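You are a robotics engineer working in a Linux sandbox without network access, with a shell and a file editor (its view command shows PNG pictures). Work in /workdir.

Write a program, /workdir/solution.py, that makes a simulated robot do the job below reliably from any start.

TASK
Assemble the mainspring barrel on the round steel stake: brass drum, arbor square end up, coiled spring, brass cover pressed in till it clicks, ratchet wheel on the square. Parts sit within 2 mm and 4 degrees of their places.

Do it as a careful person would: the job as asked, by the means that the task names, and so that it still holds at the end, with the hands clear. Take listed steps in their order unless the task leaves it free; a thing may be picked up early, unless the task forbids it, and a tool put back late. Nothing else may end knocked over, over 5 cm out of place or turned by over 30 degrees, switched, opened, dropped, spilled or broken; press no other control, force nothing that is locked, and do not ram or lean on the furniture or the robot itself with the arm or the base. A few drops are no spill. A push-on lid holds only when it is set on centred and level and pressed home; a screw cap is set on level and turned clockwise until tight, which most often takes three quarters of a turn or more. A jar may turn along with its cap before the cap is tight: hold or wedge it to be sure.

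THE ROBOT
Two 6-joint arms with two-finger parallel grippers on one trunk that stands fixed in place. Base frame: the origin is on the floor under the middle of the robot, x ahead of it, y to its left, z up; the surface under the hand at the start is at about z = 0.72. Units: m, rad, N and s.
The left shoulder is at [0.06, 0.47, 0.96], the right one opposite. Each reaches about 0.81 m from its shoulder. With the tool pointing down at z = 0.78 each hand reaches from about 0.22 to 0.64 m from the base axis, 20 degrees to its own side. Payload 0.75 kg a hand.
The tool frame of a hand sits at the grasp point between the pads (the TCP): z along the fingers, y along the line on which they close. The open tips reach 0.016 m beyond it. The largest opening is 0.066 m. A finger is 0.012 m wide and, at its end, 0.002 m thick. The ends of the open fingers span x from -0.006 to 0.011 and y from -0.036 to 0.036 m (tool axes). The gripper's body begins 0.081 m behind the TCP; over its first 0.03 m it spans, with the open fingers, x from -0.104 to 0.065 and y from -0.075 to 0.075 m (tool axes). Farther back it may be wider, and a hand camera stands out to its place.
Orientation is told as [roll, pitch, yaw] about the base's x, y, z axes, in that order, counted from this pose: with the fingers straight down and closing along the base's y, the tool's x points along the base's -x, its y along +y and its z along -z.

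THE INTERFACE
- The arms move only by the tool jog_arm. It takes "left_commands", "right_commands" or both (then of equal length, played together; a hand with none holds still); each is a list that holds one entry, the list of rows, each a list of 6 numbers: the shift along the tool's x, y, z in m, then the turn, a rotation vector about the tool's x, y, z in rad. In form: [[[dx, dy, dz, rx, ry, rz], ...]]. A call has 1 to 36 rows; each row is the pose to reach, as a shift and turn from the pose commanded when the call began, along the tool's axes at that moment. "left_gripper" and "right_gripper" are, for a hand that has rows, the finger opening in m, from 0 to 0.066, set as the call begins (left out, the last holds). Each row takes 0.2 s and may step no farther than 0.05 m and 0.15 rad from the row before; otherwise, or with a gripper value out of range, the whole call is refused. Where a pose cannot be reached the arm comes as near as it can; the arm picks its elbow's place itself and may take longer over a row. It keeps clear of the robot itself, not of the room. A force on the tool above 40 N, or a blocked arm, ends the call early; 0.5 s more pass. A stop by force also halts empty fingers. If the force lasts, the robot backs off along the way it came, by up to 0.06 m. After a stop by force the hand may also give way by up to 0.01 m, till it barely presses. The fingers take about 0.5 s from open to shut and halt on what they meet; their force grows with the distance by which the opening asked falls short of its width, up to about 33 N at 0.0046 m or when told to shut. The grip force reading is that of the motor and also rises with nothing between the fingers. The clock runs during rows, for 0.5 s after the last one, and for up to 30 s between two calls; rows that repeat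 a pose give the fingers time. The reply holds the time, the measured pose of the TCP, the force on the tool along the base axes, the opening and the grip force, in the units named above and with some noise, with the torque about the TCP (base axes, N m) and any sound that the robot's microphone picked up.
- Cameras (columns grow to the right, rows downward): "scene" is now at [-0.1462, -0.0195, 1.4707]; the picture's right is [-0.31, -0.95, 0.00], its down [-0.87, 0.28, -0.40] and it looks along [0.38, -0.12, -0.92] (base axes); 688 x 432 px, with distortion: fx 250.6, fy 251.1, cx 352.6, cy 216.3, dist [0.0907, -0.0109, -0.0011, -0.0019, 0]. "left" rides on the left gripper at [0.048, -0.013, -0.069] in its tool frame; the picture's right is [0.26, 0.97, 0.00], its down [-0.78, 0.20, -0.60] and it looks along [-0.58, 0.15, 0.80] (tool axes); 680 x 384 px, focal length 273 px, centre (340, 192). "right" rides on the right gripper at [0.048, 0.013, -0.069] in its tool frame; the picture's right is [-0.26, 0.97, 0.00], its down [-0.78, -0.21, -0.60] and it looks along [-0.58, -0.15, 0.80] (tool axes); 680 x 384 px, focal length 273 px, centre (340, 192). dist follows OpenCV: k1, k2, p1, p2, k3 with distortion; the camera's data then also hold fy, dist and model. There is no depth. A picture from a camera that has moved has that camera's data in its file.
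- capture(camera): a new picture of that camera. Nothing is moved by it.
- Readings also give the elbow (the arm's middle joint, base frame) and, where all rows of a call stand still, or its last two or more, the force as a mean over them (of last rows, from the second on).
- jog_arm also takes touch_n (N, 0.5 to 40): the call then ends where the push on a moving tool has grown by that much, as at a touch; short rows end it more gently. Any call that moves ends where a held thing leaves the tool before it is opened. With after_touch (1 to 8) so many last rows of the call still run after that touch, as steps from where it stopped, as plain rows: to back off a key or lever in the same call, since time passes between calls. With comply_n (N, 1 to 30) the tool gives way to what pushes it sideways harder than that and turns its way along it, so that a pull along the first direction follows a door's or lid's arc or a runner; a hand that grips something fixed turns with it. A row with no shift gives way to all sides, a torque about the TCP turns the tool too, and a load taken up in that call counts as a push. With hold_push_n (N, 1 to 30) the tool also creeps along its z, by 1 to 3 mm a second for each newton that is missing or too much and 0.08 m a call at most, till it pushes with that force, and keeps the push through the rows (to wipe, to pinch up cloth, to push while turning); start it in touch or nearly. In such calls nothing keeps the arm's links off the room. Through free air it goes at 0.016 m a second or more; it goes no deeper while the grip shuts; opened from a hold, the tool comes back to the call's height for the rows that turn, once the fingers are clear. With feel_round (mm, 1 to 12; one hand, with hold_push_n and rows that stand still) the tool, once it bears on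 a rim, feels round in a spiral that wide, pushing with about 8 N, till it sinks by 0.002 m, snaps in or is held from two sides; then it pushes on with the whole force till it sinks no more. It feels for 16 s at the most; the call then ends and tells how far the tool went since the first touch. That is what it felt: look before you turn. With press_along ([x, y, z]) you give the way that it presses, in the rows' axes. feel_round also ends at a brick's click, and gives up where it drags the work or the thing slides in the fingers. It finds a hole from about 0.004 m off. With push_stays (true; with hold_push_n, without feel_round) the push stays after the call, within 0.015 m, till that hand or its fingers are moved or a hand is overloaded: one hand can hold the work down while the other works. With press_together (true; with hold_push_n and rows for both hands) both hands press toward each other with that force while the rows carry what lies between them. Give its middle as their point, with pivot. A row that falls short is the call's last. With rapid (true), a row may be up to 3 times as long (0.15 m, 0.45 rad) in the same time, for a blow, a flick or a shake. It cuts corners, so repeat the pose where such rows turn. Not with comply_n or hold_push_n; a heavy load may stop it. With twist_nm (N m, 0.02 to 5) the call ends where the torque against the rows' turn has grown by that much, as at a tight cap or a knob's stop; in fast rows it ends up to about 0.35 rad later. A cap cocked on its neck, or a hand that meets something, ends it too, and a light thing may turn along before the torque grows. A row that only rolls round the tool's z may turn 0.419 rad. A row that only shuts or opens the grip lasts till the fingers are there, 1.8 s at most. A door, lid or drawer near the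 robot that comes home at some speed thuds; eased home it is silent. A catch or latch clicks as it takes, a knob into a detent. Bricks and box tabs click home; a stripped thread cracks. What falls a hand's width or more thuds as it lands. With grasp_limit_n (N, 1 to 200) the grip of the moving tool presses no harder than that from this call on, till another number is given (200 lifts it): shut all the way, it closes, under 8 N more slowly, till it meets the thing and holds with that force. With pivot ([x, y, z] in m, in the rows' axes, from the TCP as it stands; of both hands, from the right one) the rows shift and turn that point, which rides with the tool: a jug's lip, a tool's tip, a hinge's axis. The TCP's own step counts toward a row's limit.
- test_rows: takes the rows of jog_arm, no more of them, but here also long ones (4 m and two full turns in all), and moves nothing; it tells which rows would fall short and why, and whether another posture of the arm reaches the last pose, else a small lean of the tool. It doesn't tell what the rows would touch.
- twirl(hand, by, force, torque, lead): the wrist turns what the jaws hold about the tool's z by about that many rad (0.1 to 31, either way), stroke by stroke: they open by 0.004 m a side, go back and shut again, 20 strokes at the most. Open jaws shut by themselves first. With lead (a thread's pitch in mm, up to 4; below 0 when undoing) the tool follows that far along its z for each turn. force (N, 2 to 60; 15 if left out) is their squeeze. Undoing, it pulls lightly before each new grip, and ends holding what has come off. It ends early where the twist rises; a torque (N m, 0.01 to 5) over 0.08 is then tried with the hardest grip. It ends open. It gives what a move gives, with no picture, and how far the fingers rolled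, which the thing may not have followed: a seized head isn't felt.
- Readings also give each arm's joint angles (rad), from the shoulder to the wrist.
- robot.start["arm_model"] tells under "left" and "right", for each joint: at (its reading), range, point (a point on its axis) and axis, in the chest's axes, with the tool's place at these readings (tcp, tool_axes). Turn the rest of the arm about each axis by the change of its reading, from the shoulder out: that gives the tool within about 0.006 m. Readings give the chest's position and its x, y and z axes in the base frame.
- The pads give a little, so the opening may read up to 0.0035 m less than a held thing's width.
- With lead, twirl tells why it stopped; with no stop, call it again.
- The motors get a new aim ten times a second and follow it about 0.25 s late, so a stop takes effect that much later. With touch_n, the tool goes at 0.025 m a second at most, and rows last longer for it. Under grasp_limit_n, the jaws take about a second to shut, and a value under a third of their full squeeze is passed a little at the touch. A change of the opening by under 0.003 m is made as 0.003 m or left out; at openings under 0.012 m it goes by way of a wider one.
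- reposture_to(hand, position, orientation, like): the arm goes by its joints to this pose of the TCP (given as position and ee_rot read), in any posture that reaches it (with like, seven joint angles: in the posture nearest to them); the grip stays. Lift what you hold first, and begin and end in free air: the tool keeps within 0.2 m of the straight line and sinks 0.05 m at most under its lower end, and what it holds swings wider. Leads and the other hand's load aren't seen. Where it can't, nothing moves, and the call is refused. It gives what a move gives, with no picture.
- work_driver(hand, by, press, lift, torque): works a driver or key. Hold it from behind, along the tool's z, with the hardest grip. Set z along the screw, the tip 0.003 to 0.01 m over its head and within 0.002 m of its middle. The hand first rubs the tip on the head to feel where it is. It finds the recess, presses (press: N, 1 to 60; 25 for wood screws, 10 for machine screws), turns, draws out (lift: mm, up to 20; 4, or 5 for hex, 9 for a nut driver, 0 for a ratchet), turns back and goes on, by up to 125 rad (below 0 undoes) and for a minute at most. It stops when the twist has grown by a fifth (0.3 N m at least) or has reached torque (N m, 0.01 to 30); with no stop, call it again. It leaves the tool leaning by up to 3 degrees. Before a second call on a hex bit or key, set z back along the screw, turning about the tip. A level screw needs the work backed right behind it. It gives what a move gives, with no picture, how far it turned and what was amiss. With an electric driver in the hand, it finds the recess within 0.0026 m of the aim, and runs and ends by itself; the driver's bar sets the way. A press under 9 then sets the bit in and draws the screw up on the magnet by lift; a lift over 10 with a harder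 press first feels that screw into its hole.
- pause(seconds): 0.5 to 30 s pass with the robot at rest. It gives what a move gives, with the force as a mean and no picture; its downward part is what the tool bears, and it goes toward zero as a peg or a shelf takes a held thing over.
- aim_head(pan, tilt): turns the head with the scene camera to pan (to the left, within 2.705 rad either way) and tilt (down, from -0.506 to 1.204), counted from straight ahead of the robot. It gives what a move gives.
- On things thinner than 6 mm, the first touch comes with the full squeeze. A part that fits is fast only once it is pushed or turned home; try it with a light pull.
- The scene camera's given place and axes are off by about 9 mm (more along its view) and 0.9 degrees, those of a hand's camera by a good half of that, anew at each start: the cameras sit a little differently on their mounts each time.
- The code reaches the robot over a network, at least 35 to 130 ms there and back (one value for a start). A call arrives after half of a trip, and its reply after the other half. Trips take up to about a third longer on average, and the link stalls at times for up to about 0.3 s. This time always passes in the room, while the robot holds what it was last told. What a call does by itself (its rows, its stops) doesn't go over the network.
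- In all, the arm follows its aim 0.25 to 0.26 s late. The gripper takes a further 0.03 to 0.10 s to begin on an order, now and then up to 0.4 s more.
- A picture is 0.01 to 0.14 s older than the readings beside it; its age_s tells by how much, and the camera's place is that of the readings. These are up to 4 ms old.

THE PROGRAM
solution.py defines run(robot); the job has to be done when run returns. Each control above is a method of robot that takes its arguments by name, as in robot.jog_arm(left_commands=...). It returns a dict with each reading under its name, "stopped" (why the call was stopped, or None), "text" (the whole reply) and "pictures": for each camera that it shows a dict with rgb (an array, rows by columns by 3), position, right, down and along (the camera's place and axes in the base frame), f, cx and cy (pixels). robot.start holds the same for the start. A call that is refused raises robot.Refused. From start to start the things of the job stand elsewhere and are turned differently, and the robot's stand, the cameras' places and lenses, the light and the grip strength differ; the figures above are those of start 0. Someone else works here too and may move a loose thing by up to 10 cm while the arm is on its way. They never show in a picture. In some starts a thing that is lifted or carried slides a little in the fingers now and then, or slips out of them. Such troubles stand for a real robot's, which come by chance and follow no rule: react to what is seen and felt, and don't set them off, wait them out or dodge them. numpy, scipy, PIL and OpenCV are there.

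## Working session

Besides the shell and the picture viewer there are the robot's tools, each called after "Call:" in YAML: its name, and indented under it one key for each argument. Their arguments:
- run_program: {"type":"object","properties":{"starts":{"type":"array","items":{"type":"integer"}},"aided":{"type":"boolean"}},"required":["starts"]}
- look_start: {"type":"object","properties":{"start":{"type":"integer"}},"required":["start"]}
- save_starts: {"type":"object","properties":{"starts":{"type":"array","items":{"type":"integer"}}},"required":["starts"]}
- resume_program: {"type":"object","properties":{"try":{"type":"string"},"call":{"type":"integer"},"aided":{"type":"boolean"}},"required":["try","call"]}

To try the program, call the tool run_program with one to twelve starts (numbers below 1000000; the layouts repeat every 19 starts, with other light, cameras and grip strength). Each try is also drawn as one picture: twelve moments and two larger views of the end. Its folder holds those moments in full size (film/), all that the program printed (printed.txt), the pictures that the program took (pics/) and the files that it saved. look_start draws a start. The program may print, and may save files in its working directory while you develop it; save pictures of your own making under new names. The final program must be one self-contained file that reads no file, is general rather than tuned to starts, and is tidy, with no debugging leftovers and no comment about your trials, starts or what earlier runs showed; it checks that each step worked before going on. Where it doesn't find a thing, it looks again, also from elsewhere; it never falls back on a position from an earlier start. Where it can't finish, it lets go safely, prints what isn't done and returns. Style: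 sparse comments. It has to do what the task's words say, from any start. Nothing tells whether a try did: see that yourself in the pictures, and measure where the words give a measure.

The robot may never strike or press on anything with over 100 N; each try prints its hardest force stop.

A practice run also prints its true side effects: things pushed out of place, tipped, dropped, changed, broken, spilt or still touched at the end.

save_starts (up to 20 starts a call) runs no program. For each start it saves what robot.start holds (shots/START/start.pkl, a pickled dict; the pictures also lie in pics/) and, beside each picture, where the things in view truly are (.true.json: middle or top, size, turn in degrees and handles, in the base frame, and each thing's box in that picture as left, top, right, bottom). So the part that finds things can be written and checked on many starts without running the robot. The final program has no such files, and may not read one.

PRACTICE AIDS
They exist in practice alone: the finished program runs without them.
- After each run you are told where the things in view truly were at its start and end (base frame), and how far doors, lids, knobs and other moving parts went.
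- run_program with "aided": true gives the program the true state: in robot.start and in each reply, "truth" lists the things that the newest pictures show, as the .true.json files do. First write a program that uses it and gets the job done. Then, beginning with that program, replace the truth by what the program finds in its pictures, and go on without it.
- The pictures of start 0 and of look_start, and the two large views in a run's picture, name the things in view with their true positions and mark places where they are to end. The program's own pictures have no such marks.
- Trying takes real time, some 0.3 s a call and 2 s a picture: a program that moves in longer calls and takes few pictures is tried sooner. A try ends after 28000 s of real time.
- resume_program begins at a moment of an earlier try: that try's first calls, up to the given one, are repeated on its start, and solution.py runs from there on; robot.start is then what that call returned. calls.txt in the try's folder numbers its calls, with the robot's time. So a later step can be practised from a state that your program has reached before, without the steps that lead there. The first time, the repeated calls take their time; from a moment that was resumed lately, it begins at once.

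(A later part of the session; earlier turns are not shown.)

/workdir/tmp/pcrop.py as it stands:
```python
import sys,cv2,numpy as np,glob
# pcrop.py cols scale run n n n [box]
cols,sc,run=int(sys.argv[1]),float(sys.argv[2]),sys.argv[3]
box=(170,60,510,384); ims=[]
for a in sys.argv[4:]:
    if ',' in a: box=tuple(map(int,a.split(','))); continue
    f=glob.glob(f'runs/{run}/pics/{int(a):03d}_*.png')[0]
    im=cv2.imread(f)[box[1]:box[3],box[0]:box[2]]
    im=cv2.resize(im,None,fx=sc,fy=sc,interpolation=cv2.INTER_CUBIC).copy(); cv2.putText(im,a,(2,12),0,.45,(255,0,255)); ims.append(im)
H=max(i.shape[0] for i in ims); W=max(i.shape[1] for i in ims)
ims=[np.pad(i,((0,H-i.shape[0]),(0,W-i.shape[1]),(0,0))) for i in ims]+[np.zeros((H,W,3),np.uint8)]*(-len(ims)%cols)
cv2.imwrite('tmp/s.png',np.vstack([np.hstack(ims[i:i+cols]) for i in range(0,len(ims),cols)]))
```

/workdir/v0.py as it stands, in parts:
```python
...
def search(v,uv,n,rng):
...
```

Call:
run_program:
  starts: [256,257,258,259,260,261,262,263,264,265,266,267]

```text
start 256: the program ran to its end; ended at 422 s after 286 calls; force stops 0; side effects: none; picture: runs/066_start256/film.png
truly, at the start (base frame, m): toothed barrel drum middle [0.388, 0.16, 0.731], turned 172.0 degrees; barrel arbor middle [0.408, 0.286, 0.758], turned -106.0 degrees; coiled mainspring middle [0.307, 0.25, 0.727], turned -140.0 degrees; ratchet wheel middle [0.463, 0.139, 0.726], turned -51.0 degrees; barrel cover middle [0.399, -0.122, 0.725], turned -32.0 degrees; round steel stake middle [0.42, 0.05, 0.735], turned -90.0 degrees; arbor block middle [0.408, 0.286, 0.731], turned -106.0 degrees; steel parts tray middle [0.56, 0.275, 0.729], turned 92.0 degrees; socket switch middle [0.578, 0.034,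 0.751], turned to -12.0 degrees (shut -12.0, open 12.0); solder reel middle [0.545, 0.155, 0.732], turned 90.0 degrees
truly, at the end (base frame, m): toothed barrel drum middle [0.42, 0.049, 0.757], turned 26.0 degrees; barrel arbor middle [0.42, 0.049, 0.766], turned -156.0 degrees; ratchet wheel middle [0.421, 0.049, 0.783], turned -66.0 degrees; barrel cover middle [0.42, 0.049, 0.772], turned -9.0 degrees; tub lid middle [0.538, -0.675, 0.756], turned 90.0 degrees; black screw tub middle [0.538, -0.675, 0.739], turned 90.0 degrees; arbor block middle [0.41, 0.286, 0.731], turned -105.0 degrees; steel parts tray middle [0.56, 0.275, 0.729], turned 92.0 degrees
truly, parts that move: socket switch turns from -12 (shut) to 12 (open) degrees: -12 at the start, -12 to -12 on the way, -12 at the end
The barrel is assembled.

start 257: the program ran to its end; ended at 649 s after 387 calls; force stops 0; side effects: none; picture: runs/066_start257/film.png
truly, at the start (base frame, m): toothed barrel drum middle [0.499, 0.108, 0.731], turned 75.0 degrees; barrel arbor middle [0.412, 0.192, 0.758], turned -80.0 degrees; coiled mainspring middle [0.48, -0.199, 0.727], turned 126.0 degrees; ratchet wheel middle [0.452, -0.096, 0.726], turned -6.0 degrees; barrel cover middle [0.573, -0.094, 0.725], turned 116.0 degrees; arbor block middle [0.412, 0.192, 0.731], turned -80.0 degrees; round steel stake middle [0.52, 0.0, 0.735], turned -90.0 degrees; solder reel middle [0.645, 0.105, 0.732], turned 90.0 degrees; steel parts tray middle [0.66, 0.225, 0.729], turned 92.0 degrees; socket switch middle [0.678, -0.015, 0.751], turned to -12.0 degrees (shut -12.0, open 12.0)
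truly, at the end (base frame, m): toothed barrel drum middle [0.522, -0.002, 0.757], turned 50.0 degrees; barrel arbor middle [0.522, -0.002, 0.766], turned -156.0 degrees; ratchet wheel middle [0.522, -0.002, 0.783], turned -66.0 degrees; barrel cover middle [0.522, -0.002, 0.772], turned 80.0 degrees; tub lid middle [0.638, -0.725, 0.756], turned 90.0 degrees; black screw tub middle [0.638, -0.725, 0.739], turned 90.0 degrees; arbor block middle [0.412, 0.192, 0.731], turned -79.0 degrees
truly, parts that move: socket switch turns from -12 (shut) to 12 (open) degrees: -12 at the start, -12 to -12 on the way, -12 at the end; lighter button slides from 0 (shut) to 4 (open) mm: -0 at the start, -0 to -0 on the way, -0 at the end; meter dial turns from 0 (shut) to -100 (open) degrees: -0 at the start, -0 to -0 on the way, -0 at the end
Trying again, because the ratchet has slid to the very tips of the fingers.
The barrel is assembled.

start 258: the program ran to its end; ended at 553 s after 355 calls; force stops 0; side effects: none; picture: runs/066_start258/film.png
truly, at the start (base frame, m): toothed barrel drum middle [0.412, -0.155, 0.731], turned -86.0 degrees; barrel arbor middle [0.439, 0.205, 0.758], turned -63.0 degrees; coiled mainspring middle [0.533, -0.224, 0.727], turned -110.0 degrees; ratchet wheel middle [0.427, 0.081, 0.726], turned -169.0 degrees; barrel cover middle [0.333, 0.057, 0.725], turned 35.0 degrees; arbor block middle [0.439, 0.205, 0.731], turned -63.0 degrees; round steel stake middle [0.47, 0.0, 0.735], turned -90.0 degrees; solder reel middle [0.595, 0.105, 0.732], turned 90.0 degrees; socket switch middle [0.628, -0.016, 0.751], turned to -12.0 degrees (shut -12.0, open 12.0); steel parts tray middle [0.61, 0.225, 0.729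], turned 92.0 degrees
truly, at the end (base frame, m): toothed barrel drum middle [0.47, 0.0, 0.757], turned -60.0 degrees; barrel arbor middle [0.47, 0.0, 0.766], turned -103.0 degrees; ratchet wheel middle [0.47, 0.001, 0.783], turned 167.0 degrees; barrel cover middle [0.47, 0.0, 0.772], turned -2.0 degrees; tub lid middle [0.588, -0.725, 0.756], turned 90.0 degrees; black screw tub middle [0.588, -0.725, 0.739], turned 90.0 degrees; arbor block middle [0.438, 0.205, 0.731], turned -63.0 degrees
truly, parts that move: socket switch turns from -12 (shut) to 12 (open) degrees: -12 at the start, -12 to -12 on the way, -12 at the end; meter dial turns from 0 (shut) to -100 (open) degrees: -0 at the start, -0 to -0 on the way, -0 at the end; lighter button slides from 0 (shut) to 4 (open) mm: -0 at the start, -0 to -0 on the way, -0 at the end
Trying again, because the drum was not found within reach.
Trying again, because the left arm stopped short: stopped in row 7 (left hand): the held thing left the tool; the commanded pose is now the measured one.
The barrel is assembled.

start 259: the program ran to its end; ended at 478 s after 317 calls; force stops 0; side effects: none; picture: runs/066_start259/film.png
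truly, at the start (base frame, m): toothed barrel drum middle [0.354, 0.185, 0.731], turned 99.0 degrees; barrel arbor middle [0.459, 0.233, 0.758], turned -112.0 degrees; coiled mainspring middle [0.34, -0.21, 0.727], turned -140.0 degrees; ratchet wheel middle [0.377, -0.052, 0.726], turned -147.0 degrees; barrel cover middle [0.523, -0.121, 0.725], turned -101.0 degrees; arbor block middle [0.459, 0.233, 0.731], turned -112.0 degrees; round steel stake middle [0.47, 0.05, 0.735], turned -90.0 degrees; solder reel middle [0.595, 0.155, 0.732], turned 90.0 degrees; socket switch middle [0.628, 0.034, 0.751], turned to -12.0 degrees (shut -12.0, open 12.0); steel parts tray middle [0.61, 0.275, 0.729], turned 92.0 degrees; lighter button middle [0.737, -0.112, 0.725], slid to -0.0 (shut 0.0, open 0.004)
truly, at the end (base frame, m): toothed barrel drum middle [0.471, 0.05, 0.757], turned 58.0 degrees; barrel arbor middle [0.471, 0.05, 0.766], turned -162.0 degrees; ratchet wheel middle [0.471, 0.05, 0.783], turned 108.0 degrees; barrel cover middle [0.471, 0.05, 0.772], turned -122.0 degrees; tub lid middle [0.588, -0.675, 0.756], turned 90.0 degrees; black screw tub middle [0.588, -0.675, 0.739], turned 90.0 degrees; arbor block middle [0.459, 0.233, 0.731], turned -113.0 degrees; steel parts tray middle [0.61, 0.275, 0.729], turned 92.0 degrees
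truly, parts that move: socket switch turns from -12 (shut) to 12 (open) degrees: -12 at the start, -12 to -12 on the way, -12 at the end; lighter button slides from 0 (shut) to 4 (open) mm: -0 at the start, -0 to -0 on the way, -0 at the end; meter dial turns from 0 (shut) to -100 (open) degrees: -0 at the start, -0 to -0 on the way, -0 at the end
The barrel is assembled.

start 260: the program ran to its end; ended at 494 s after 321 calls; force stops 0; side effects: none; picture: runs/066_start260/film.png
truly, at the start (base frame, m): toothed barrel drum middle [0.315, 0.05, 0.731], turned -21.0 degrees; barrel arbor middle [0.351, 0.237, 0.758], turned -69.0 degrees; coiled mainspring middle [0.427, 0.146, 0.727], turned 159.0 degrees; ratchet wheel middle [0.362, -0.138, 0.726], turned -29.0 degrees; barrel cover middle [0.467, -0.107, 0.725], turned -50.0 degrees; arbor block middle [0.351, 0.237, 0.731], turned -69.0 degrees; round steel stake middle [0.42, 0.05, 0.735], turned -90.0 degrees; solder reel middle [0.545, 0.155, 0.732], turned 90.0 degrees; socket switch middle [0.578, 0.035, 0.751], turned to -12.0 degrees (shut -12.0, open 12.0); steel parts tray middle [0.56, 0.275, 0.729], turned 92.0 degrees
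truly, at the end (base frame, m): toothed barrel drum middle [0.42, 0.051, 0.757], turned -36.0 degrees; barrel arbor middle [0.42, 0.051, 0.766], turned -91.0 degrees; ratchet wheel middle [0.419, 0.051, 0.783], turned 90.0 degrees; barrel cover middle [0.42, 0.051, 0.772], turned -18.0 degrees; tub lid middle [0.538, -0.675, 0.756], turned 90.0 degrees; black screw tub middle [0.538, -0.675, 0.739], turned 90.0 degrees; arbor block middle [0.352, 0.235, 0.731], turned -69.0 degrees; steel parts tray middle [0.56, 0.275, 0.729], turned 92.0 degrees
truly, parts that move: socket switch turns from -12 (shut) to 12 (open) degrees: -12 at the start, -12 to -12 on the way, -12 at the end; meter dial turns from 0 (shut) to -100 (open) degrees: -0 at the start, -0 to -0 on the way, -0 at the end
The barrel is assembled.

start 261: the program ran to its end; ended at 449 s after 307 calls; force stops 0; side effects: none; picture: runs/066_start261/film.png
truly, at the start (base frame, m): toothed barrel drum middle [0.422, 0.16, 0.731], turned -137.0 degrees; barrel arbor middle [0.46, 0.276, 0.758], turned -86.0 degrees; coiled mainspring middle [0.525, 0.171, 0.727], turned 34.0 degrees; ratchet wheel middle [0.48, -0.036, 0.726], turned 87.0 degrees; barrel cover middle [0.421, -0.181, 0.725], turned -55.0 degrees; arbor block middle [0.46, 0.276, 0.731], turned -86.0 degrees; round steel stake middle [0.52, 0.05, 0.735], turned -90.0 degrees; solder reel middle [0.645, 0.155, 0.732], turned 90.0 degrees; socket switch middle [0.678, 0.034, 0.751], turned to -12.0 degrees (shut -12.0, open 12.0); steel parts tray middle [0.66, 0.275, 0.729], turned 92.0 degrees
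truly, at the end (base frame, m): toothed barrel drum middle [0.52, 0.05, 0.757], turned -171.0 degrees; barrel arbor middle [0.52, 0.05, 0.766], turned -133.0 degrees; ratchet wheel middle [0.52, 0.05, 0.783], turned 137.0 degrees; barrel cover middle [0.52, 0.05, 0.772], turned 55.0 degrees; arbor block middle [0.458, 0.277, 0.731], turned -86.0 degrees; tub lid middle [0.638, -0.675, 0.756], turned 90.0 degrees; black screw tub middle [0.638, -0.675, 0.739], turned 90.0 degrees
truly, parts that move: socket switch turns from -12 (shut) to 12 (open) degrees: -12 at the start, -12 to -12 on the way, -12 at the end
Trying again, because the cover has slid to the very tips of the fingers.
The barrel is assembled.

start 262: the program ran to its end; ended at 376 s after 273 calls; force stops 0; side effects: none; picture: runs/066_start262/film.png
truly, at the start (base frame, m): toothed barrel drum middle [0.366, 0.196, 0.731], turned -54.0 degrees; barrel arbor middle [0.415, 0.303, 0.758], turned -100.0 degrees; coiled mainspring middle [0.403, -0.098, 0.727], turned 24.0 degrees; ratchet wheel middle [0.39, 0.111, 0.726], turned -80.0 degrees; barrel cover middle [0.497, 0.189, 0.725], turned 116.0 degrees; arbor block middle [0.415, 0.303, 0.731], turned -100.0 degrees; round steel stake middle [0.47, 0.05, 0.735], turned -90.0 degrees; steel parts tray middle [0.61, 0.275, 0.729], turned 92.0 degrees; solder reel middle [0.595, 0.155, 0.732], turned 90.0 degrees
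truly, at the end (base frame, m): toothed barrel drum middle [0.47, 0.049, 0.757], turned -89.0 degrees; barrel arbor middle [0.47, 0.049, 0.766], turned -140.0 degrees; ratchet wheel middle [0.47, 0.049, 0.783], turned 37.0 degrees; barrel cover middle [0.47, 0.049, 0.772], turned 117.0 degrees; tub lid middle [0.588, -0.675, 0.756], turned 90.0 degrees; arbor block middle [0.416, 0.303, 0.731], turned -100.0 degrees; black screw tub middle [0.588, -0.675, 0.739], turned 90.0 degrees; steel parts tray middle [0.61, 0.275, 0.729], turned 92.0 degrees
truly, parts that move: socket switch turns from -12 (shut) to 12 (open) degrees: -12 at the start, -12 to -12 on the way, -12 at the end
Trying again, because the left arm stopped short: stopped in row 6 (left hand): the held thing left the tool; the commanded pose is now the measured one.
Trying again, because the ratchet was not found within reach.
The barrel is assembled.

start 263: the program ran to its end; ended at 324 s after 238 calls; force stops 0; side effects: none; picture: runs/066_start263/film.png
truly, at the start (base frame, m): toothed barrel drum middle [0.447, 0.207, 0.731], turned -78.0 degrees; barrel arbor middle [0.345, 0.265, 0.758], turned -108.0 degrees; coiled mainspring middle [0.283, 0.043, 0.727], turned 12.0 degrees; ratchet wheel middle [0.384, -0.061, 0.726], turned -52.0 degrees; barrel cover middle [0.329, 0.142, 0.725], turned 80.0 degrees; arbor block middle [0.345, 0.265, 0.731], turned -108.0 degrees; steel parts tray middle [0.56, 0.325, 0.729], turned 92.0 degrees; solder reel middle [0.545, 0.205, 0.732], turned 90.0 degrees; round steel stake middle [0.42, 0.1, 0.735], turned -90.0 degrees; soldering iron rest middle [0.67, 0.23, 0.736], turned 90.0 degrees; socket switch middle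 [0.578, 0.084, 0.751], turned to -12.0 degrees (shut -12.0, open 12.0)
truly, at the end (base frame, m): toothed barrel drum middle [0.42, 0.101, 0.757], turned -92.0 degrees; barrel arbor middle [0.42, 0.101, 0.766], turned -116.0 degrees; ratchet wheel middle [0.42, 0.102, 0.783], turned -26.0 degrees; barrel cover middle [0.42, 0.101, 0.772], turned 72.0 degrees; tub lid middle [0.538, -0.625, 0.756], turned 90.0 degrees; black screw tub middle [0.538, -0.625, 0.739], turned 90.0 degrees; steel parts tray middle [0.56, 0.325, 0.729], turned 92.0 degrees; arbor block middle [0.345, 0.266, 0.731], turned -108.0 degrees; stacked circuit board middle [0.721, -0.68, 0.746], turned 90.0 degrees; solder reel middle [0.545, 0.205, 0.732], turned 90.0 degrees
truly, parts that move: socket switch turns from -12 (shut) to 12 (open) degrees: -12 at the start, -12 to -12 on the way, -12 at the end; lighter button slides from 0 (shut) to 4 (open) mm: -0 at the start, -0 to -0 on the way, -0 at the end
The barrel is assembled.

start 264: the program ran to its end; ended at 443 s after 284 calls; force stops 0; side effects: none; picture: runs/066_start264/film.png
truly, at the start (base frame, m): toothed barrel drum middle [0.423, 0.205, 0.731], turned 18.0 degrees; barrel arbor middle [0.408, 0.296, 0.758], turned -89.0 degrees; coiled mainspring middle [0.412, -0.024, 0.727], turned 17.0 degrees; ratchet wheel middle [0.543, -0.096, 0.726], turned 55.0 degrees; barrel cover middle [0.303, 0.149, 0.725], turned 29.0 degrees; arbor block middle [0.408, 0.296, 0.731], turned -89.0 degrees; round steel stake middle [0.47, 0.1, 0.735], turned -90.0 degrees; solder reel middle [0.595, 0.205, 0.732], turned 90.0 degrees; socket switch middle [0.628, 0.084, 0.751], turned to -12.0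 degrees (shut -12.0, open 12.0); steel parts tray middle [0.61, 0.325, 0.729], turned 92.0 degrees
truly, at the end (base frame, m): toothed barrel drum middle [0.47, 0.099, 0.757], turned -2.0 degrees; barrel arbor middle [0.47, 0.099, 0.766], turned -120.0 degrees; ratchet wheel middle [0.47, 0.099, 0.783], turned 60.0 degrees; barrel cover middle [0.47, 0.099, 0.772], turned 8.0 degrees; tub lid middle [0.588, -0.625, 0.756], turned 90.0 degrees; black screw tub middle [0.588, -0.625, 0.739], turned 90.0 degrees; arbor block middle [0.409, 0.296, 0.731], turned -89.0 degrees; steel parts tray middle [0.61, 0.325, 0.729], turned 92.0 degrees
truly, parts that move: socket switch turns from -12 (shut) to 12 (open) degrees: -12 at the start, -12 to -12 on the way, -12 at the end; lighter button slides from 0 (shut) to 4 (open) mm: -0 at the start, -0 to -0 on the way, -0 at the end; meter dial turns from 0 (shut) to -100 (open) degrees: -0 at the start, -0 to -0 on the way, -0 at the end
The barrel is assembled.

start 265: the program ran to its end; ended at 498 s after 322 calls; force stops 0; side effects: none; picture: runs/066_start265/film.png
truly, at the start (base frame, m): toothed barrel drum middle [0.407, 0.121, 0.731], turned 157.0 degrees; barrel arbor middle [0.401, 0.258, 0.758], turned -110.0 degrees; coiled mainspring middle [0.531, -0.096, 0.727], turned 10.0 degrees; ratchet wheel middle [0.536, 0.194, 0.726], turned 108.0 degrees; barrel cover middle [0.428, -0.092, 0.725], turned -124.0 degrees; arbor block middle [0.401, 0.258, 0.731], turned -110.0 degrees; round steel stake middle [0.52, 0.1, 0.735], turned -90.0 degrees; steel parts tray middle [0.66, 0.325, 0.729], turned 92.0 degrees; solder reel middle [0.645, 0.205, 0.732], turned 90.0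 degrees; socket switch middle [0.678, 0.084, 0.751], turned to -12.0 degrees (shut -12.0, open 12.0)
truly, at the end (base frame, m): toothed barrel drum middle [0.521, 0.099, 0.757], turned 135.0 degrees; barrel arbor middle [0.521, 0.099, 0.766], turned -156.0 degrees; ratchet wheel middle [0.521, 0.099, 0.783], turned 114.0 degrees; barrel cover middle [0.521, 0.099, 0.772], turned -89.0 degrees; tub lid middle [0.638, -0.625, 0.756], turned 90.0 degrees; black screw tub middle [0.638, -0.625, 0.739], turned 90.0 degrees; arbor block middle [0.4, 0.258, 0.731], turned -110.0 degrees; steel parts tray middle [0.66, 0.325, 0.729], turned 92.0 degrees
truly, parts that move: socket switch turns from -12 (shut) to 12 (open) degrees: -12 at the start, -12 to -12 on the way, -12 at the end
Trying again, because the right arm stopped short: stopped in row 10 (right hand): the held thing left the tool; the commanded pose is now the measured one.
The barrel is assembled.

start 266: the program ran to its end; ended at 443 s after 279 calls; force stops 0; side effects: none; picture: runs/066_start266/film.png
truly, at the start (base frame, m): toothed barrel drum middle [0.315, 0.176, 0.731], turned 76.0 degrees; barrel arbor middle [0.405, 0.2, 0.758], turned -85.0 degrees; coiled mainspring middle [0.44, 0.11, 0.727], turned 66.0 degrees; ratchet wheel middle [0.32, -0.096, 0.726], turned 10.0 degrees; barrel cover middle [0.33, -0.326, 0.725], turned 128.0 degrees; arbor block middle [0.405, 0.2, 0.731], turned -85.0 degrees; round steel stake middle [0.42, 0.0, 0.735], turned -90.0 degrees; solder reel middle [0.545, 0.105, 0.732], turned 90.0 degrees; socket switch middle [0.578, -0.016, 0.751], turned to -12.0 degrees (shut -12.0, open 12.0); steel parts tray middle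 [0.56, 0.225, 0.729], turned 92.0 degrees
truly, at the end (base frame, m): toothed barrel drum middle [0.421, -0.002, 0.757], turned 30.0 degrees; barrel arbor middle [0.421, -0.002, 0.766], turned -123.0 degrees; ratchet wheel middle [0.42, -0.002, 0.783], turned 56.0 degrees; barrel cover middle [0.421, -0.002, 0.772], turned -166.0 degrees; tub lid middle [0.538, -0.725, 0.756], turned 90.0 degrees; black screw tub middle [0.538, -0.725, 0.739], turned 90.0 degrees; arbor block middle [0.404, 0.199, 0.731], turned -85.0 degrees; steel parts tray middle [0.56, 0.225, 0.729], turned 92.0 degrees
truly, parts that move: socket switch turns from -12 (shut) to 12 (open) degrees: -12 at the start, -12 to -12 on the way, -12 at the end; lighter button slides from 0 (shut) to 4 (open) mm: -0 at the start, -0 to -0 on the way, -0 at the end
The barrel is assembled.

start 267: the program ran to its end; ended at 486 s after 312 calls; force stops 0; side effects: none; picture: runs/066_start267/film.png
truly, at the start (base frame, m): toothed barrel drum middle [0.397, 0.132, 0.731], turned 168.0 degrees; barrel arbor middle [0.456, 0.241, 0.758], turned -87.0 degrees; coiled mainspring middle [0.334, -0.146, 0.727], turned -38.0 degrees; ratchet wheel middle [0.33, -0.043, 0.726], turned -90.0 degrees; barrel cover middle [0.494, -0.094, 0.725], turned 62.0 degrees; arbor block middle [0.456, 0.241, 0.731], turned -87.0 degrees; steel parts tray middle [0.56, 0.225, 0.729], turned 92.0 degrees; round steel stake middle [0.42, 0.0, 0.735], turned -90.0 degrees; solder reel middle [0.545, 0.105, 0.732], turned 90.0 degrees; socket switch middle [0.578, -0.015, 0.751], turned to -12.0 degrees (shut -12.0, open 12.0); soldering iron rest middle [0.67, 0.13, 0.736], turned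 90.0 degrees
truly, at the end (base frame, m): toothed barrel drum middle [0.42, -0.001, 0.757], turned 138.0 degrees; barrel arbor middle [0.42, -0.001, 0.766], turned -153.0 degrees; ratchet wheel middle [0.421, -0.001, 0.783], turned -63.0 degrees; barrel cover middle [0.42, -0.001, 0.772], turned 122.0 degrees; tub lid middle [0.538, -0.725, 0.756], turned 90.0 degrees; black screw tub middle [0.538, -0.725, 0.739], turned 90.0 degrees; arbor block middle [0.456, 0.24, 0.731], turned -87.0 degrees; steel parts tray middle [0.56, 0.225, 0.729], turned 92.0 degrees
truly, parts that move: socket switch turns from -12 (shut) to 12 (open) degrees: -12 at the start, -12 to -12 on the way, -12 at the end; meter dial turns from 0 (shut) to -100 (open) degrees: -0 at the start, -0 to -0 on the way, -0 at the end
Trying again, because the spring was not found within reach.
The barrel is assembled.
```

```bash
cd /workdir; cat > tmp/yawst.py <<'EOF'
import glob,re,collections,numpy as np
c=collections.Counter(); tl=collections.defaultdict(collections.Counter)
for f in sorted(glob.glob('runs/0*/log.txt')):
    if int(f.split('/')[1][:3]) not in (27,34,39,44,45,46,57,65): continue
    last={}
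    for l in open(f):
        m=re.search(r'seat (\w+) .*\(array\(\[(.*?)\]\), (\S+), (\S+)\)',l)
        if m: last[m[1]]=(np.array(m[2].split(','),float),float(m[3]),float(m[4]))
    if 'ratchet' in last and abs(last['ratchet'][0][2]-783)<1.5:
        d=(last['ratchet'][2]-last['arbor'][2]+45)%90-45; c[d]+=1
        if abs(d)>1: print(f,d)
        for n in last: tl[n][last[n][1]]+=1
print(sorted(c.items())); print({n:dict(v) for n,v in tl.items()})
EOF
python3 tmp/yawst.py; python3 tmp/pcrop.py 1 3 066_start262 230,20,430,200 $(ls runs/066_start262/pics/*left.png | tail -1 | xargs basename | cut -c1-3)
```

```text
runs/027_start88/log.txt 5.0
runs/057_start215/log.txt -2.0
[(-2.0, 1), (-1.0, 5), (0.0, 79), (1.0, 3), (5.0, 1)]
{'drum': {0.0: 89}, 'arbor': {1.0: 54, 0.0: 35}, 'spring': {0.0: 89}, 'cover': {0.0: 89}, 'ratchet': {0.0: 89}}
```

View /workdir/tmp/s.png

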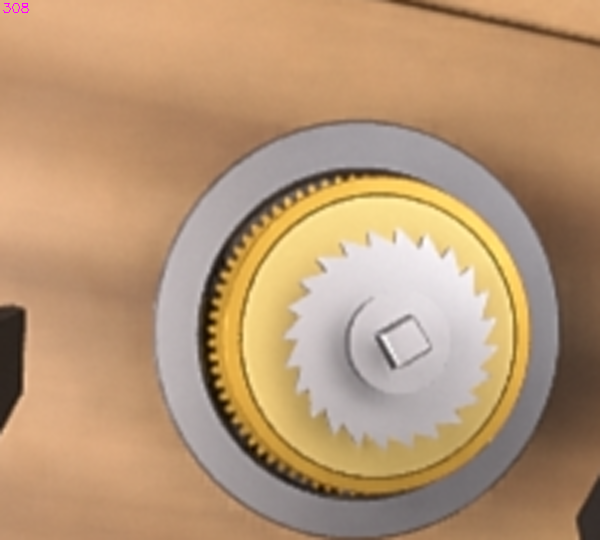

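Call:
run_program:
  starts: [268,269,270,271,272,273,274,275,276,277,278,279]

```text
start 268: the program ran to its end; ended at 504 s after 321 calls; force stops 0; side effects: none; picture: runs/067_start268/film.png
truly, at the start (base frame, m): toothed barrel drum middle [0.417, 0.325, 0.731], turned 115.0 degrees; barrel arbor middle [0.598, 0.337, 0.758], turned -66.0 degrees; coiled mainspring middle [0.432, -0.082, 0.727], turned 81.0 degrees; ratchet wheel middle [0.451, 0.052, 0.726], turned 59.0 degrees; barrel cover middle [0.526, -0.146, 0.725], turned 64.0 degrees; arbor block middle [0.598, 0.337, 0.731], turned -66.0 degrees; round steel stake middle [0.57, 0.1, 0.735], turned -90.0 degrees; steel parts tray middle [0.71, 0.325, 0.729], turned 92.0 degrees; solder reel middle [0.695, 0.205, 0.732], turned 90.0 degrees
truly, at the end (base frame, m): toothed barrel drum middle [0.571, 0.099, 0.757], turned 50.0 degrees; barrel arbor middle [0.571, 0.099, 0.766], turned -104.0 degrees; ratchet wheel middle [0.571, 0.099, 0.783], turned -14.0 degrees; barrel cover middle [0.571, 0.099, 0.772], turned 101.0 degrees; arbor block middle [0.598, 0.336, 0.731], turned -66.0 degrees; tub lid middle [0.688, -0.625, 0.756], turned 90.0 degrees; black screw tub middle [0.688, -0.625, 0.739], turned 90.0 degrees
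truly, parts that move: socket switch turns from -12 (shut) to 12 (open) degrees: -12 at the start, -12 to -12 on the way, -12 at the end
Trying again, because the spring was not found within reach.
The barrel is assembled.

start 269: the program ran to its end; ended at 472 s after 312 calls; force stops 0; side effects: none; picture: runs/067_start269/film.png
truly, at the start (base frame, m): toothed barrel drum middle [0.292, 0.165, 0.731], turned 74.0 degrees; barrel arbor middle [0.341, 0.284, 0.758], turned -65.0 degrees; coiled mainspring middle [0.337, -0.02, 0.727], turned 67.0 degrees; ratchet wheel middle [0.455, -0.07, 0.726], turned 89.0 degrees; barrel cover middle [0.461, -0.194, 0.725], turned 161.0 degrees; round steel stake middle [0.42, 0.1, 0.735], turned -90.0 degrees; arbor block middle [0.341, 0.284, 0.731], turned -65.0 degrees; solder reel middle [0.545, 0.205, 0.732], turned 90.0 degrees; socket switch middle [0.578, 0.084, 0.751], turned to -12.0 degrees (shut -12.0, open 12.0); steel parts tray middle [0.56, 0.325, 0.729], turned 92.0 degrees; soldering iron rest middle [0.67, 0.23, 0.736], turned 90.0 degrees; lighter button middle [0.687, -0.062, 0.725], slid to -0.0 (shut 0.0, open 0.004)
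truly, at the end (base frame, m): toothed barrel drum middle [0.42, 0.099, 0.757], turned 60.0 degrees; barrel arbor middle [0.42, 0.099, 0.766], turned -78.0 degrees; ratchet wheel middle [0.42, 0.099, 0.783], turned 102.0 degrees; barrel cover middle [0.42, 0.099, 0.772], turned -89.0 degrees; tub lid middle [0.538, -0.625, 0.756], turned 90.0 degrees; black screw tub middle [0.538, -0.625, 0.739], turned 90.0 degrees; arbor block middle [0.34, 0.283, 0.731], turned -65.0 degrees; steel parts tray middle [0.56, 0.325, 0.729], turned 92.0 degrees; solder reel middle [0.545, 0.205, 0.732], turned 90.0 degrees
truly, parts that move: socket switch turns from -12 (shut) to 12 (open) degrees: -12 at the start, -12 to -12 on the way, -12 at the end; lighter button slides from 0 (shut) to 4 (open) mm: -0 at the start, -0 to -0 on the way, -0 at the end; red power button slides from 0 (shut) to 3 (open) mm: -0 at the start, -0 to -0 on the way, -0 at the end
The barrel is assembled.

start 270: the program ran to its end; ended at 503 s after 329 calls; force stops 0; side effects: none; picture: runs/067_start270/film.png
truly, at the start (base frame, m): toothed barrel drum middle [0.484, 0.101, 0.731], turned -149.0 degrees; barrel arbor middle [0.389, 0.21, 0.758], turned -125.0 degrees; coiled mainspring middle [0.522, -0.296, 0.727], turned 107.0 degrees; ratchet wheel middle [0.435, -0.112, 0.726], turned -153.0 degrees; barrel cover middle [0.375, 0.092, 0.725], turned 21.0 degrees; arbor block middle [0.389, 0.21, 0.731], turned -125.0 degrees; steel parts tray middle [0.61, 0.225, 0.729], turned 92.0 degrees; solder reel middle [0.595, 0.105, 0.732], turned 90.0 degrees; round steel stake middle [0.47, 0.0, 0.735], turned -90.0 degrees; socket switch middle [0.628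, -0.016, 0.751], turned to -12.0 degrees (shut -12.0, open 12.0); soldering iron rest middle [0.72, 0.13, 0.736], turned 90.0 degrees
truly, at the end (base frame, m): toothed barrel drum middle [0.471, -0.001, 0.757], turned -25.0 degrees; barrel arbor middle [0.471, -0.001, 0.766], turned -170.0 degrees; ratchet wheel middle [0.47, -0.001, 0.783], turned 9.0 degrees; barrel cover middle [0.471, -0.001, 0.772], turned -4.0 degrees; tub lid middle [0.588, -0.725, 0.756], turned 90.0 degrees; black screw tub middle [0.588, -0.725, 0.739], turned 90.0 degrees; arbor block middle [0.39, 0.208, 0.731], turned -125.0 degrees
truly, parts that move: socket switch turns from -12 (shut) to 12 (open) degrees: -12 at the start, -12 to -12 on the way, -12 at the end; lighter button slides from 0 (shut) to 4 (open) mm: -0 at the start, -0 to -0 on the way, -0 at the end
Trying again, because the drum was not found within reach.
The barrel is assembled.

start 271: the program ran to its end; ended at 396 s after 274 calls; force stops 0; side effects: none; picture: runs/067_start271/film.png
truly, at the start (base frame, m): toothed barrel drum middle [0.572, 0.211, 0.731], turned -91.0 degrees; barrel arbor middle [0.474, 0.266, 0.758], turned -71.0 degrees; coiled mainspring middle [0.371, 0.166, 0.727], turned 38.0 degrees; ratchet wheel middle [0.505, -0.018, 0.726], turned -178.0 degrees; barrel cover middle [0.412, -0.05, 0.725], turned -31.0 degrees; arbor block middle [0.474, 0.266, 0.731], turned -71.0 degrees; round steel stake middle [0.52, 0.1, 0.735], turned -90.0 degrees; solder reel middle [0.645, 0.205, 0.732], turned 90.0 degrees; steel parts tray middle [0.66, 0.325, 0.729], turned 92.0 degrees
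truly, at the end (base frame, m): toothed barrel drum middle [0.521, 0.099, 0.757], turned -106.0 degrees; barrel arbor middle [0.521, 0.099, 0.766], turned -118.0 degrees; ratchet wheel middle [0.52, 0.099, 0.783], turned 152.0 degrees; barrel cover middle [0.521, 0.099, 0.772], turned -2.0 degrees; tub lid middle [0.638, -0.625, 0.756], turned 90.0 degrees; black screw tub middle [0.638, -0.625, 0.739], turned 90.0 degrees; arbor block middle [0.473, 0.266, 0.731], turned -71.0 degrees; steel parts tray middle [0.66, 0.325, 0.729], turned 92.0 degrees
truly, parts that move: socket switch turns from -12 (shut) to 12 (open) degrees: -12 at the start, -12 to -12 on the way, -12 at the end; lighter button slides from 0 (shut) to 4 (open) mm: -0 at the start, -0 to -0 on the way, -0 at the end
The barrel is assembled.

start 272: the program ran to its end; ended at 396 s after 188 calls; force stops 0; side effects: none; picture: runs/067_start272/film.png
truly, at the start (base frame, m): toothed barrel drum middle [0.532, -0.175, 0.731], turned -22.0 degrees; barrel arbor middle [0.52, 0.19, 0.758], turned -85.0 degrees; coiled mainspring middle [0.438, 0.216, 0.727], turned -9.0 degrees; ratchet wheel middle [0.413, -0.259, 0.726], turned -69.0 degrees; barrel cover middle [0.428, -0.117, 0.725], turned -88.0 degrees; round steel stake middle [0.52, 0.0, 0.735], turned -90.0 degrees; arbor block middle [0.52, 0.19, 0.731], turned -85.0 degrees; socket switch middle [0.678, -0.016, 0.751], turned to -12.0 degrees (shut -12.0, open 12.0); solder reel middle [0.645, 0.105, 0.732], turned 90.0 degrees
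truly, at the end (base frame, m): toothed barrel drum middle [0.521, 0.001, 0.757], turned 12.0 degrees; barrel arbor middle [0.52, 0.19, 0.758], turned -85.0 degrees; coiled mainspring middle [0.438, 0.216, 0.727], turned -9.0 degrees; ratchet wheel middle [0.413, -0.259, 0.726], turned -69.0 degrees; barrel cover middle [0.428, -0.117, 0.725], turned -88.0 degrees; tub lid middle [0.638, -0.725, 0.756], turned 90.0 degrees; black screw tub middle [0.638, -0.725, 0.739], turned 90.0 degrees
truly, parts that move: socket switch turns from -12 (shut) to 12 (open) degrees: -12 at the start, -12 to -12 on the way, -12 at the end
Trying again, because the right arm stopped short: stopped in row 6 (right hand): the held thing left the tool; the commanded pose is now the measured one.
Trying again, because the arbor was not found within reach.
Trying again, because the arbor was not found within reach.
Trying again, because the arbor was not found within reach.
Trying again, because the arbor was not found within reach.
Trying again, because the arbor was not found within reach.
Trying again, because the arbor was not found within reach.
Trying again, because the arbor was not found within reach.
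Trying again, because the arbor was not found within reach.
Trying again, because the arbor was not found within reach.
Trying again, because the arbor was not found within reach.
Trying again, because the arbor was not found within reach.
Trying again, because the arbor was not found within reach.
Not done: arbor, spring, cover, ratchet, because the arbor was not found within reach.

start 273: the program ran to its end; ended at 523 s after 345 calls; force stops 0; side effects: none; picture: runs/067_start273/film.png
truly, at the start (base frame, m): toothed barrel drum middle [0.319, 0.261, 0.731], turned -142.0 degrees; barrel arbor middle [0.256, 0.385, 0.758], turned -90.0 degrees; coiled mainspring middle [0.29, -0.115, 0.727], turned -94.0 degrees; ratchet wheel middle [0.265, -0.03, 0.726], turned -122.0 degrees; barrel cover middle [0.279, 0.065, 0.725], turned 12.0 degrees; arbor block middle [0.256, 0.385, 0.731], turned -90.0 degrees; steel parts tray middle [0.51, 0.375, 0.729], turned 92.0 degrees; solder reel middle [0.495, 0.255, 0.732], turned 90.0 degrees; round steel stake middle [0.37, 0.15, 0.735], turned -90.0 degrees; soldering iron rest middle [0.62, 0.28, 0.736], turned 90.0 degrees; socket switch middle [0.528, 0.135, 0.751], turned to -12.0 degrees (shut -12.0, open 12.0)
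truly, at the end (base frame, m): 
truly, parts that move: socket switch turns from -12 (shut) to 12 (open) degrees: -12 at the start, -12 to -12 on the way, -12 at the end; lighter button slides from 0 (shut) to 4 (open) mm: -0 at the start, -0 to -0 on the way, -0 at the end
Trying again, because the left arm stopped short: stopped in row 7 (left hand): the held thing left the tool; the commanded pose is now the measured one.
Trying again, because the stake was not seen past the part.
Trying again, because the cover is not in its place.
The barrel is assembled.

start 274: the program ran to its end; ended at 446 s after 305 calls; force stops 0; side effects: none; picture: runs/067_start274/film.png
truly, at the start (base frame, m): toothed barrel drum middle [0.405, -0.102, 0.731], turned -18.0 degrees; barrel arbor middle [0.332, 0.2, 0.758], turned -58.0 degrees; coiled mainspring middle [0.426, 0.142, 0.727], turned 158.0 degrees; ratchet wheel middle [0.403, -0.264, 0.726], turned -107.0 degrees; barrel cover middle [0.301, 0.016, 0.725], turned 7.0 degrees; arbor block middle [0.332, 0.2, 0.731], turned -58.0 degrees; round steel stake middle [0.42, 0.0, 0.735], turned -90.0 degrees; solder reel middle [0.545, 0.105, 0.732], turned 90.0 degrees; steel parts tray middle [0.56, 0.225, 0.729], turned 92.0 degrees; socket switch middle [0.578, -0.016, 0.751], turned to -12.0 degrees (shut -12.0, open 12.0); soldering iron rest middle [0.67, 0.13, 0.736], turned 90.0 degrees; lighter button middle [0.687, -0.162, 0.725], slid to -0.0 (shut 0.0, open 0.004)
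truly, at the end (base frame, m): toothed barrel drum middle [0.42, -0.001, 0.757], turned 12.0 degrees; barrel arbor middle [0.42, -0.001, 0.766], turned -95.0 degrees; ratchet wheel middle [0.421, 0.0, 0.783], turned -5.0 degrees; barrel cover middle [0.42, -0.001, 0.772], turned -37.0 degrees; tub lid middle [0.538, -0.725, 0.756], turned 90.0 degrees; black screw tub middle [0.538, -0.725, 0.739], turned 90.0 degrees; arbor block middle [0.332, 0.199, 0.731], turned -58.0 degrees; steel parts tray middle [0.56, 0.225, 0.729], turned 92.0 degrees
truly, parts that move: socket switch turns from -12 (shut) to 12 (open) degrees: -12 at the start, -12 to -12 on the way, -12 at the end; lighter button slides from 0 (shut) to 4 (open) mm: -0 at the start, -0 to -0 on the way, -0 at the end
The barrel is assembled.

start 275: the program ran to its end; ended at 417 s after 273 calls; force stops 0; side effects: none; picture: runs/067_start275/film.png
truly, at the start (base frame, m): toothed barrel drum middle [0.388, 0.16, 0.731], turned 172.0 degrees; barrel arbor middle [0.408, 0.286, 0.758], turned -106.0 degrees; coiled mainspring middle [0.307, 0.25, 0.727], turned -140.0 degrees; ratchet wheel middle [0.463, 0.139, 0.726], turned -51.0 degrees; barrel cover middle [0.399, -0.122, 0.725], turned -32.0 degrees; round steel stake middle [0.42, 0.05, 0.735], turned -90.0 degrees; arbor block middle [0.408, 0.286, 0.731], turned -106.0 degrees; socket switch middle [0.578, 0.034, 0.751], turned to -12.0 degrees (shut -12.0, open 12.0); steel parts tray middle [0.56, 0.275, 0.729], turned 92.0 degrees; solder reel middle [0.545, 0.155, 0.732], turned 90.0 degrees
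truly, at the end (base frame, m): toothed barrel drum middle [0.419, 0.05, 0.757], turned 151.0 degrees; barrel arbor middle [0.42, 0.05, 0.766], turned -145.0 degrees; ratchet wheel middle [0.42, 0.05, 0.783], turned -55.0 degrees; barrel cover middle [0.419, 0.05, 0.772], turned -3.0 degrees; tub lid middle [0.538, -0.675, 0.756], turned 90.0 degrees; black screw tub middle [0.538, -0.675, 0.739], turned 90.0 degrees; arbor block middle [0.408, 0.285, 0.731], turned -106.0 degrees; steel parts tray middle [0.56, 0.275, 0.729], turned 92.0 degrees
truly, parts that move: socket switch turns from -12 (shut) to 12 (open) degrees: -12 at the start, -12 to -12 on the way, -12 at the end; lighter button slides from 0 (shut) to 4 (open) mm: -0 at the start, -0 to -0 on the way, -0 at the end; red power button slides from 0 (shut) to 3 (open) mm: -0 at the start, -0 to -0 on the way, -0 at the end
The barrel is assembled.

start 276: the program ran to its end; ended at 579 s after 372 calls; force stops 0; side effects: none; picture: runs/067_start276/film.png
truly, at the start (base frame, m): toothed barrel drum middle [0.499, 0.107, 0.731], turned 75.0 degrees; barrel arbor middle [0.412, 0.192, 0.758], turned -80.0 degrees; coiled mainspring middle [0.48, -0.199, 0.727], turned 126.0 degrees; ratchet wheel middle [0.452, -0.096, 0.726], turned -6.0 degrees; barrel cover middle [0.573, -0.094, 0.725], turned 116.0 degrees; arbor block middle [0.412, 0.192, 0.731], turned -80.0 degrees; round steel stake middle [0.52, 0.0, 0.735], turned -90.0 degrees; solder reel middle [0.645, 0.105, 0.732], turned 90.0 degrees; socket switch middle [0.678, -0.016, 0.751], turned to -12.0 degrees (shut -12.0, open 12.0); steel parts tray middle [0.66, 0.225, 0.729], turned 92.0 degrees
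truly, at the end (base frame, m): toothed barrel drum middle [0.521, -0.001, 0.757], turned 151.0 degrees; barrel arbor middle [0.521, -0.001, 0.766], turned -149.0 degrees; ratchet wheel middle [0.521, -0.001, 0.783], turned 31.0 degrees; barrel cover middle [0.521, -0.001, 0.772], turned 85.0 degrees; tub lid middle [0.638, -0.725, 0.756], turned 90.0 degrees; black screw tub middle [0.638, -0.725, 0.739], turned 90.0 degrees; arbor block middle [0.413, 0.191, 0.731], turned -80.0 degrees
truly, parts that move: socket switch turns from -12 (shut) to 12 (open) degrees: -12 at the start, -12 to -12 on the way, -12 at the end; lighter button slides from 0 (shut) to 4 (open) mm: -0 at the start, -0 to -0 on the way, -0 at the end; red power button slides from 0 (shut) to 3 (open) mm: -0 at the start, -0 to -0 on the way, -0 at the end; meter dial turns from 0 (shut) to -100 (open) degrees: -0 at the start, -0 to -0 on the way, -0 at the end
Trying again, because the drum was not found within reach.
The barrel is assembled.

start 277: the program ran to its end; ended at 639 s after 429 calls; force stops 0; side effects: none; picture: runs/067_start277/film.png
truly, at the start (base frame, m): toothed barrel drum middle [0.412, -0.155, 0.731], turned -86.0 degrees; barrel arbor middle [0.439, 0.205, 0.758], turned -63.0 degrees; coiled mainspring middle [0.533, -0.224, 0.727], turned -110.0 degrees; ratchet wheel middle [0.427, 0.081, 0.726], turned -169.0 degrees; barrel cover middle [0.333, 0.057, 0.725], turned 35.0 degrees; arbor block middle [0.439, 0.205, 0.731], turned -63.0 degrees; round steel stake middle [0.47, 0.0, 0.735], turned -90.0 degrees; solder reel middle [0.595, 0.105, 0.732], turned 90.0 degrees; steel parts tray middle [0.61, 0.225, 0.729], turned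 92.0 degrees; socket switch middle [0.628, -0.016, 0.751], turned to -12.0 degrees (shut -12.0, open 12.0); soldering iron rest middle [0.72, 0.13, 0.736], turned 90.0 degrees
truly, at the end (base frame, m): toothed barrel drum middle [0.47, 0.0, 0.757], turned -99.0 degrees; barrel arbor middle [0.47, 0.0, 0.766], turned -107.0 degrees; ratchet wheel middle [0.47, 0.001, 0.783], turned 163.0 degrees; barrel cover middle [0.47, 0.0, 0.772], turned -22.0 degrees; tub lid middle [0.588, -0.725, 0.756], turned 90.0 degrees; black screw tub middle [0.588, -0.725, 0.739], turned 90.0 degrees; arbor block middle [0.44, 0.203, 0.731], turned -63.0 degrees
truly, parts that move: socket switch turns from -12 (shut) to 12 (open) degrees: -12 at the start, -12 to -12 on the way, -12 at the end; meter dial turns from 0 (shut) to -100 (open) degrees: -0 at the start, -0 to -0 on the way, -0 at the end; lighter button slides from 0 (shut) to 4 (open) mm: -0 at the start, -0 to -0 on the way, -0 at the end
Trying again, because the drum has slid to the very tips of the fingers.
Trying again, because the cover has slid to the very tips of the fingers.
Trying again, because the cover has slid to the very tips of the fingers.
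The barrel is assembled.

start 278: the program ran to its end; ended at 735 s after 478 calls; force stops 0; side effects: none; picture: runs/067_start278/film.png
truly, at the start (base frame, m): toothed barrel drum middle [0.353, 0.185, 0.731], turned 99.0 degrees; barrel arbor middle [0.459, 0.233, 0.758], turned -112.0 degrees; coiled mainspring middle [0.34, -0.21, 0.727], turned -140.0 degrees; ratchet wheel middle [0.377, -0.052, 0.726], turned -147.0 degrees; barrel cover middle [0.523, -0.121, 0.725], turned -101.0 degrees; round steel stake middle [0.47, 0.05, 0.735], turned -90.0 degrees; arbor block middle [0.459, 0.233, 0.731], turned -112.0 degrees; socket switch middle [0.628, 0.035, 0.751], turned to -12.0 degrees (shut -12.0, open 12.0); solder reel middle [0.595, 0.155, 0.732], turned 90.0 degrees
truly, at the end (base frame, m): toothed barrel drum middle [0.471, 0.051, 0.757], turned 47.0 degrees; barrel arbor middle [0.471, 0.051, 0.766], turned -152.0 degrees; ratchet wheel middle [0.471, 0.051, 0.783], turned -152.0 degrees; barrel cover middle [0.471, 0.051, 0.772], turned -137.0 degrees; tub lid middle [0.588, -0.675, 0.756], turned 90.0 degrees; black screw tub middle [0.588, -0.675, 0.739], turned 90.0 degrees; arbor block middle [0.459, 0.232, 0.731], turned -112.0 degrees; steel parts tray middle [0.61, 0.275, 0.729], turned 92.0 degrees
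truly, parts that move: socket switch turns from -12 (shut) to 12 (open) degrees: -12 at the start, -12 to -12 on the way, -12 at the end; lighter button slides from 0 (shut) to 4 (open) mm: -0 at the start, -0 to -0 on the way, -0 at the end; meter dial turns from 0 (shut) to -100 (open) degrees: -0 at the start, -0 to -0 on the way, -0 at the end
Trying again, because the left arm stopped short: stopped in row 6 (left hand): the held thing left the tool; the commanded pose is now the measured one.
Trying again, because the left arm stopped short: stopped in row 5 (left hand): the held thing left the tool; the commanded pose is now the measured one.
Trying again, because the spring has slid to the very tips of the fingers.
Trying again, because the ratchet has slid to the very tips of the fingers.
Trying again, because the ratchet has slid to the very tips of the fingers.
The barrel is assembled.

start 279: the program ran to its end; ended at 609 s after 396 calls; force stops 0; side effects: none; picture: runs/067_start279/film.png
truly, at the start (base frame, m): toothed barrel drum middle [0.315, 0.05, 0.731], turned -21.0 degrees; barrel arbor middle [0.351, 0.237, 0.758], turned -69.0 degrees; coiled mainspring middle [0.427, 0.146, 0.727], turned 159.0 degrees; ratchet wheel middle [0.362, -0.138, 0.726], turned -29.0 degrees; barrel cover middle [0.467, -0.107, 0.725], turned -50.0 degrees; arbor block middle [0.351, 0.237, 0.731], turned -69.0 degrees; round steel stake middle [0.42, 0.05, 0.735], turned -90.0 degrees; solder reel middle [0.545, 0.155, 0.732], turned 90.0 degrees; steel parts tray middle [0.56, 0.275, 0.729], turned 92.0 degrees; socket switch middle [0.578, 0.035, 0.751], turned to -12.0 degrees (shut -12.0, open 12.0); soldering iron rest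 middle [0.67, 0.18, 0.736], turned 90.0 degrees; lighter button middle [0.687, -0.112, 0.725], slid to -0.0 (shut 0.0, open 0.004)
truly, at the end (base frame, m): toothed barrel drum middle [0.419, 0.05, 0.757], turned -30.0 degrees; barrel arbor middle [0.419, 0.05, 0.766], turned -94.0 degrees; ratchet wheel middle [0.419, 0.05, 0.783], turned 86.0 degrees; barrel cover middle [0.419, 0.05, 0.772], turned -6.0 degrees; tub lid middle [0.538, -0.675, 0.756], turned 90.0 degrees; black screw tub middle [0.538, -0.675, 0.739], turned 90.0 degrees; arbor block middle [0.35, 0.236, 0.731], turned -70.0 degrees; steel parts tray middle [0.56, 0.275, 0.729], turned 92.0 degrees
truly, parts that move: socket switch turns from -12 (shut) to 12 (open) degrees: -12 at the start, -12 to -12 on the way, -12 at the end; lighter button slides from 0 (shut) to 4 (open) mm: -0 at the start, -0 to -0 on the way, -0 at the end; meter dial turns from 0 (shut) to -100 (open) degrees: -0 at the start, -0 to -0 on the way, -0 at the end
Trying again, because the left arm stopped short: stopped in row 33 (left hand): the held thing left the tool; the commanded pose is now the measured one.
Trying again, because the cover was not found within reach.
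Trying again, because the ratchet has slid to the very tips of the fingers.
The barrel is assembled.
```

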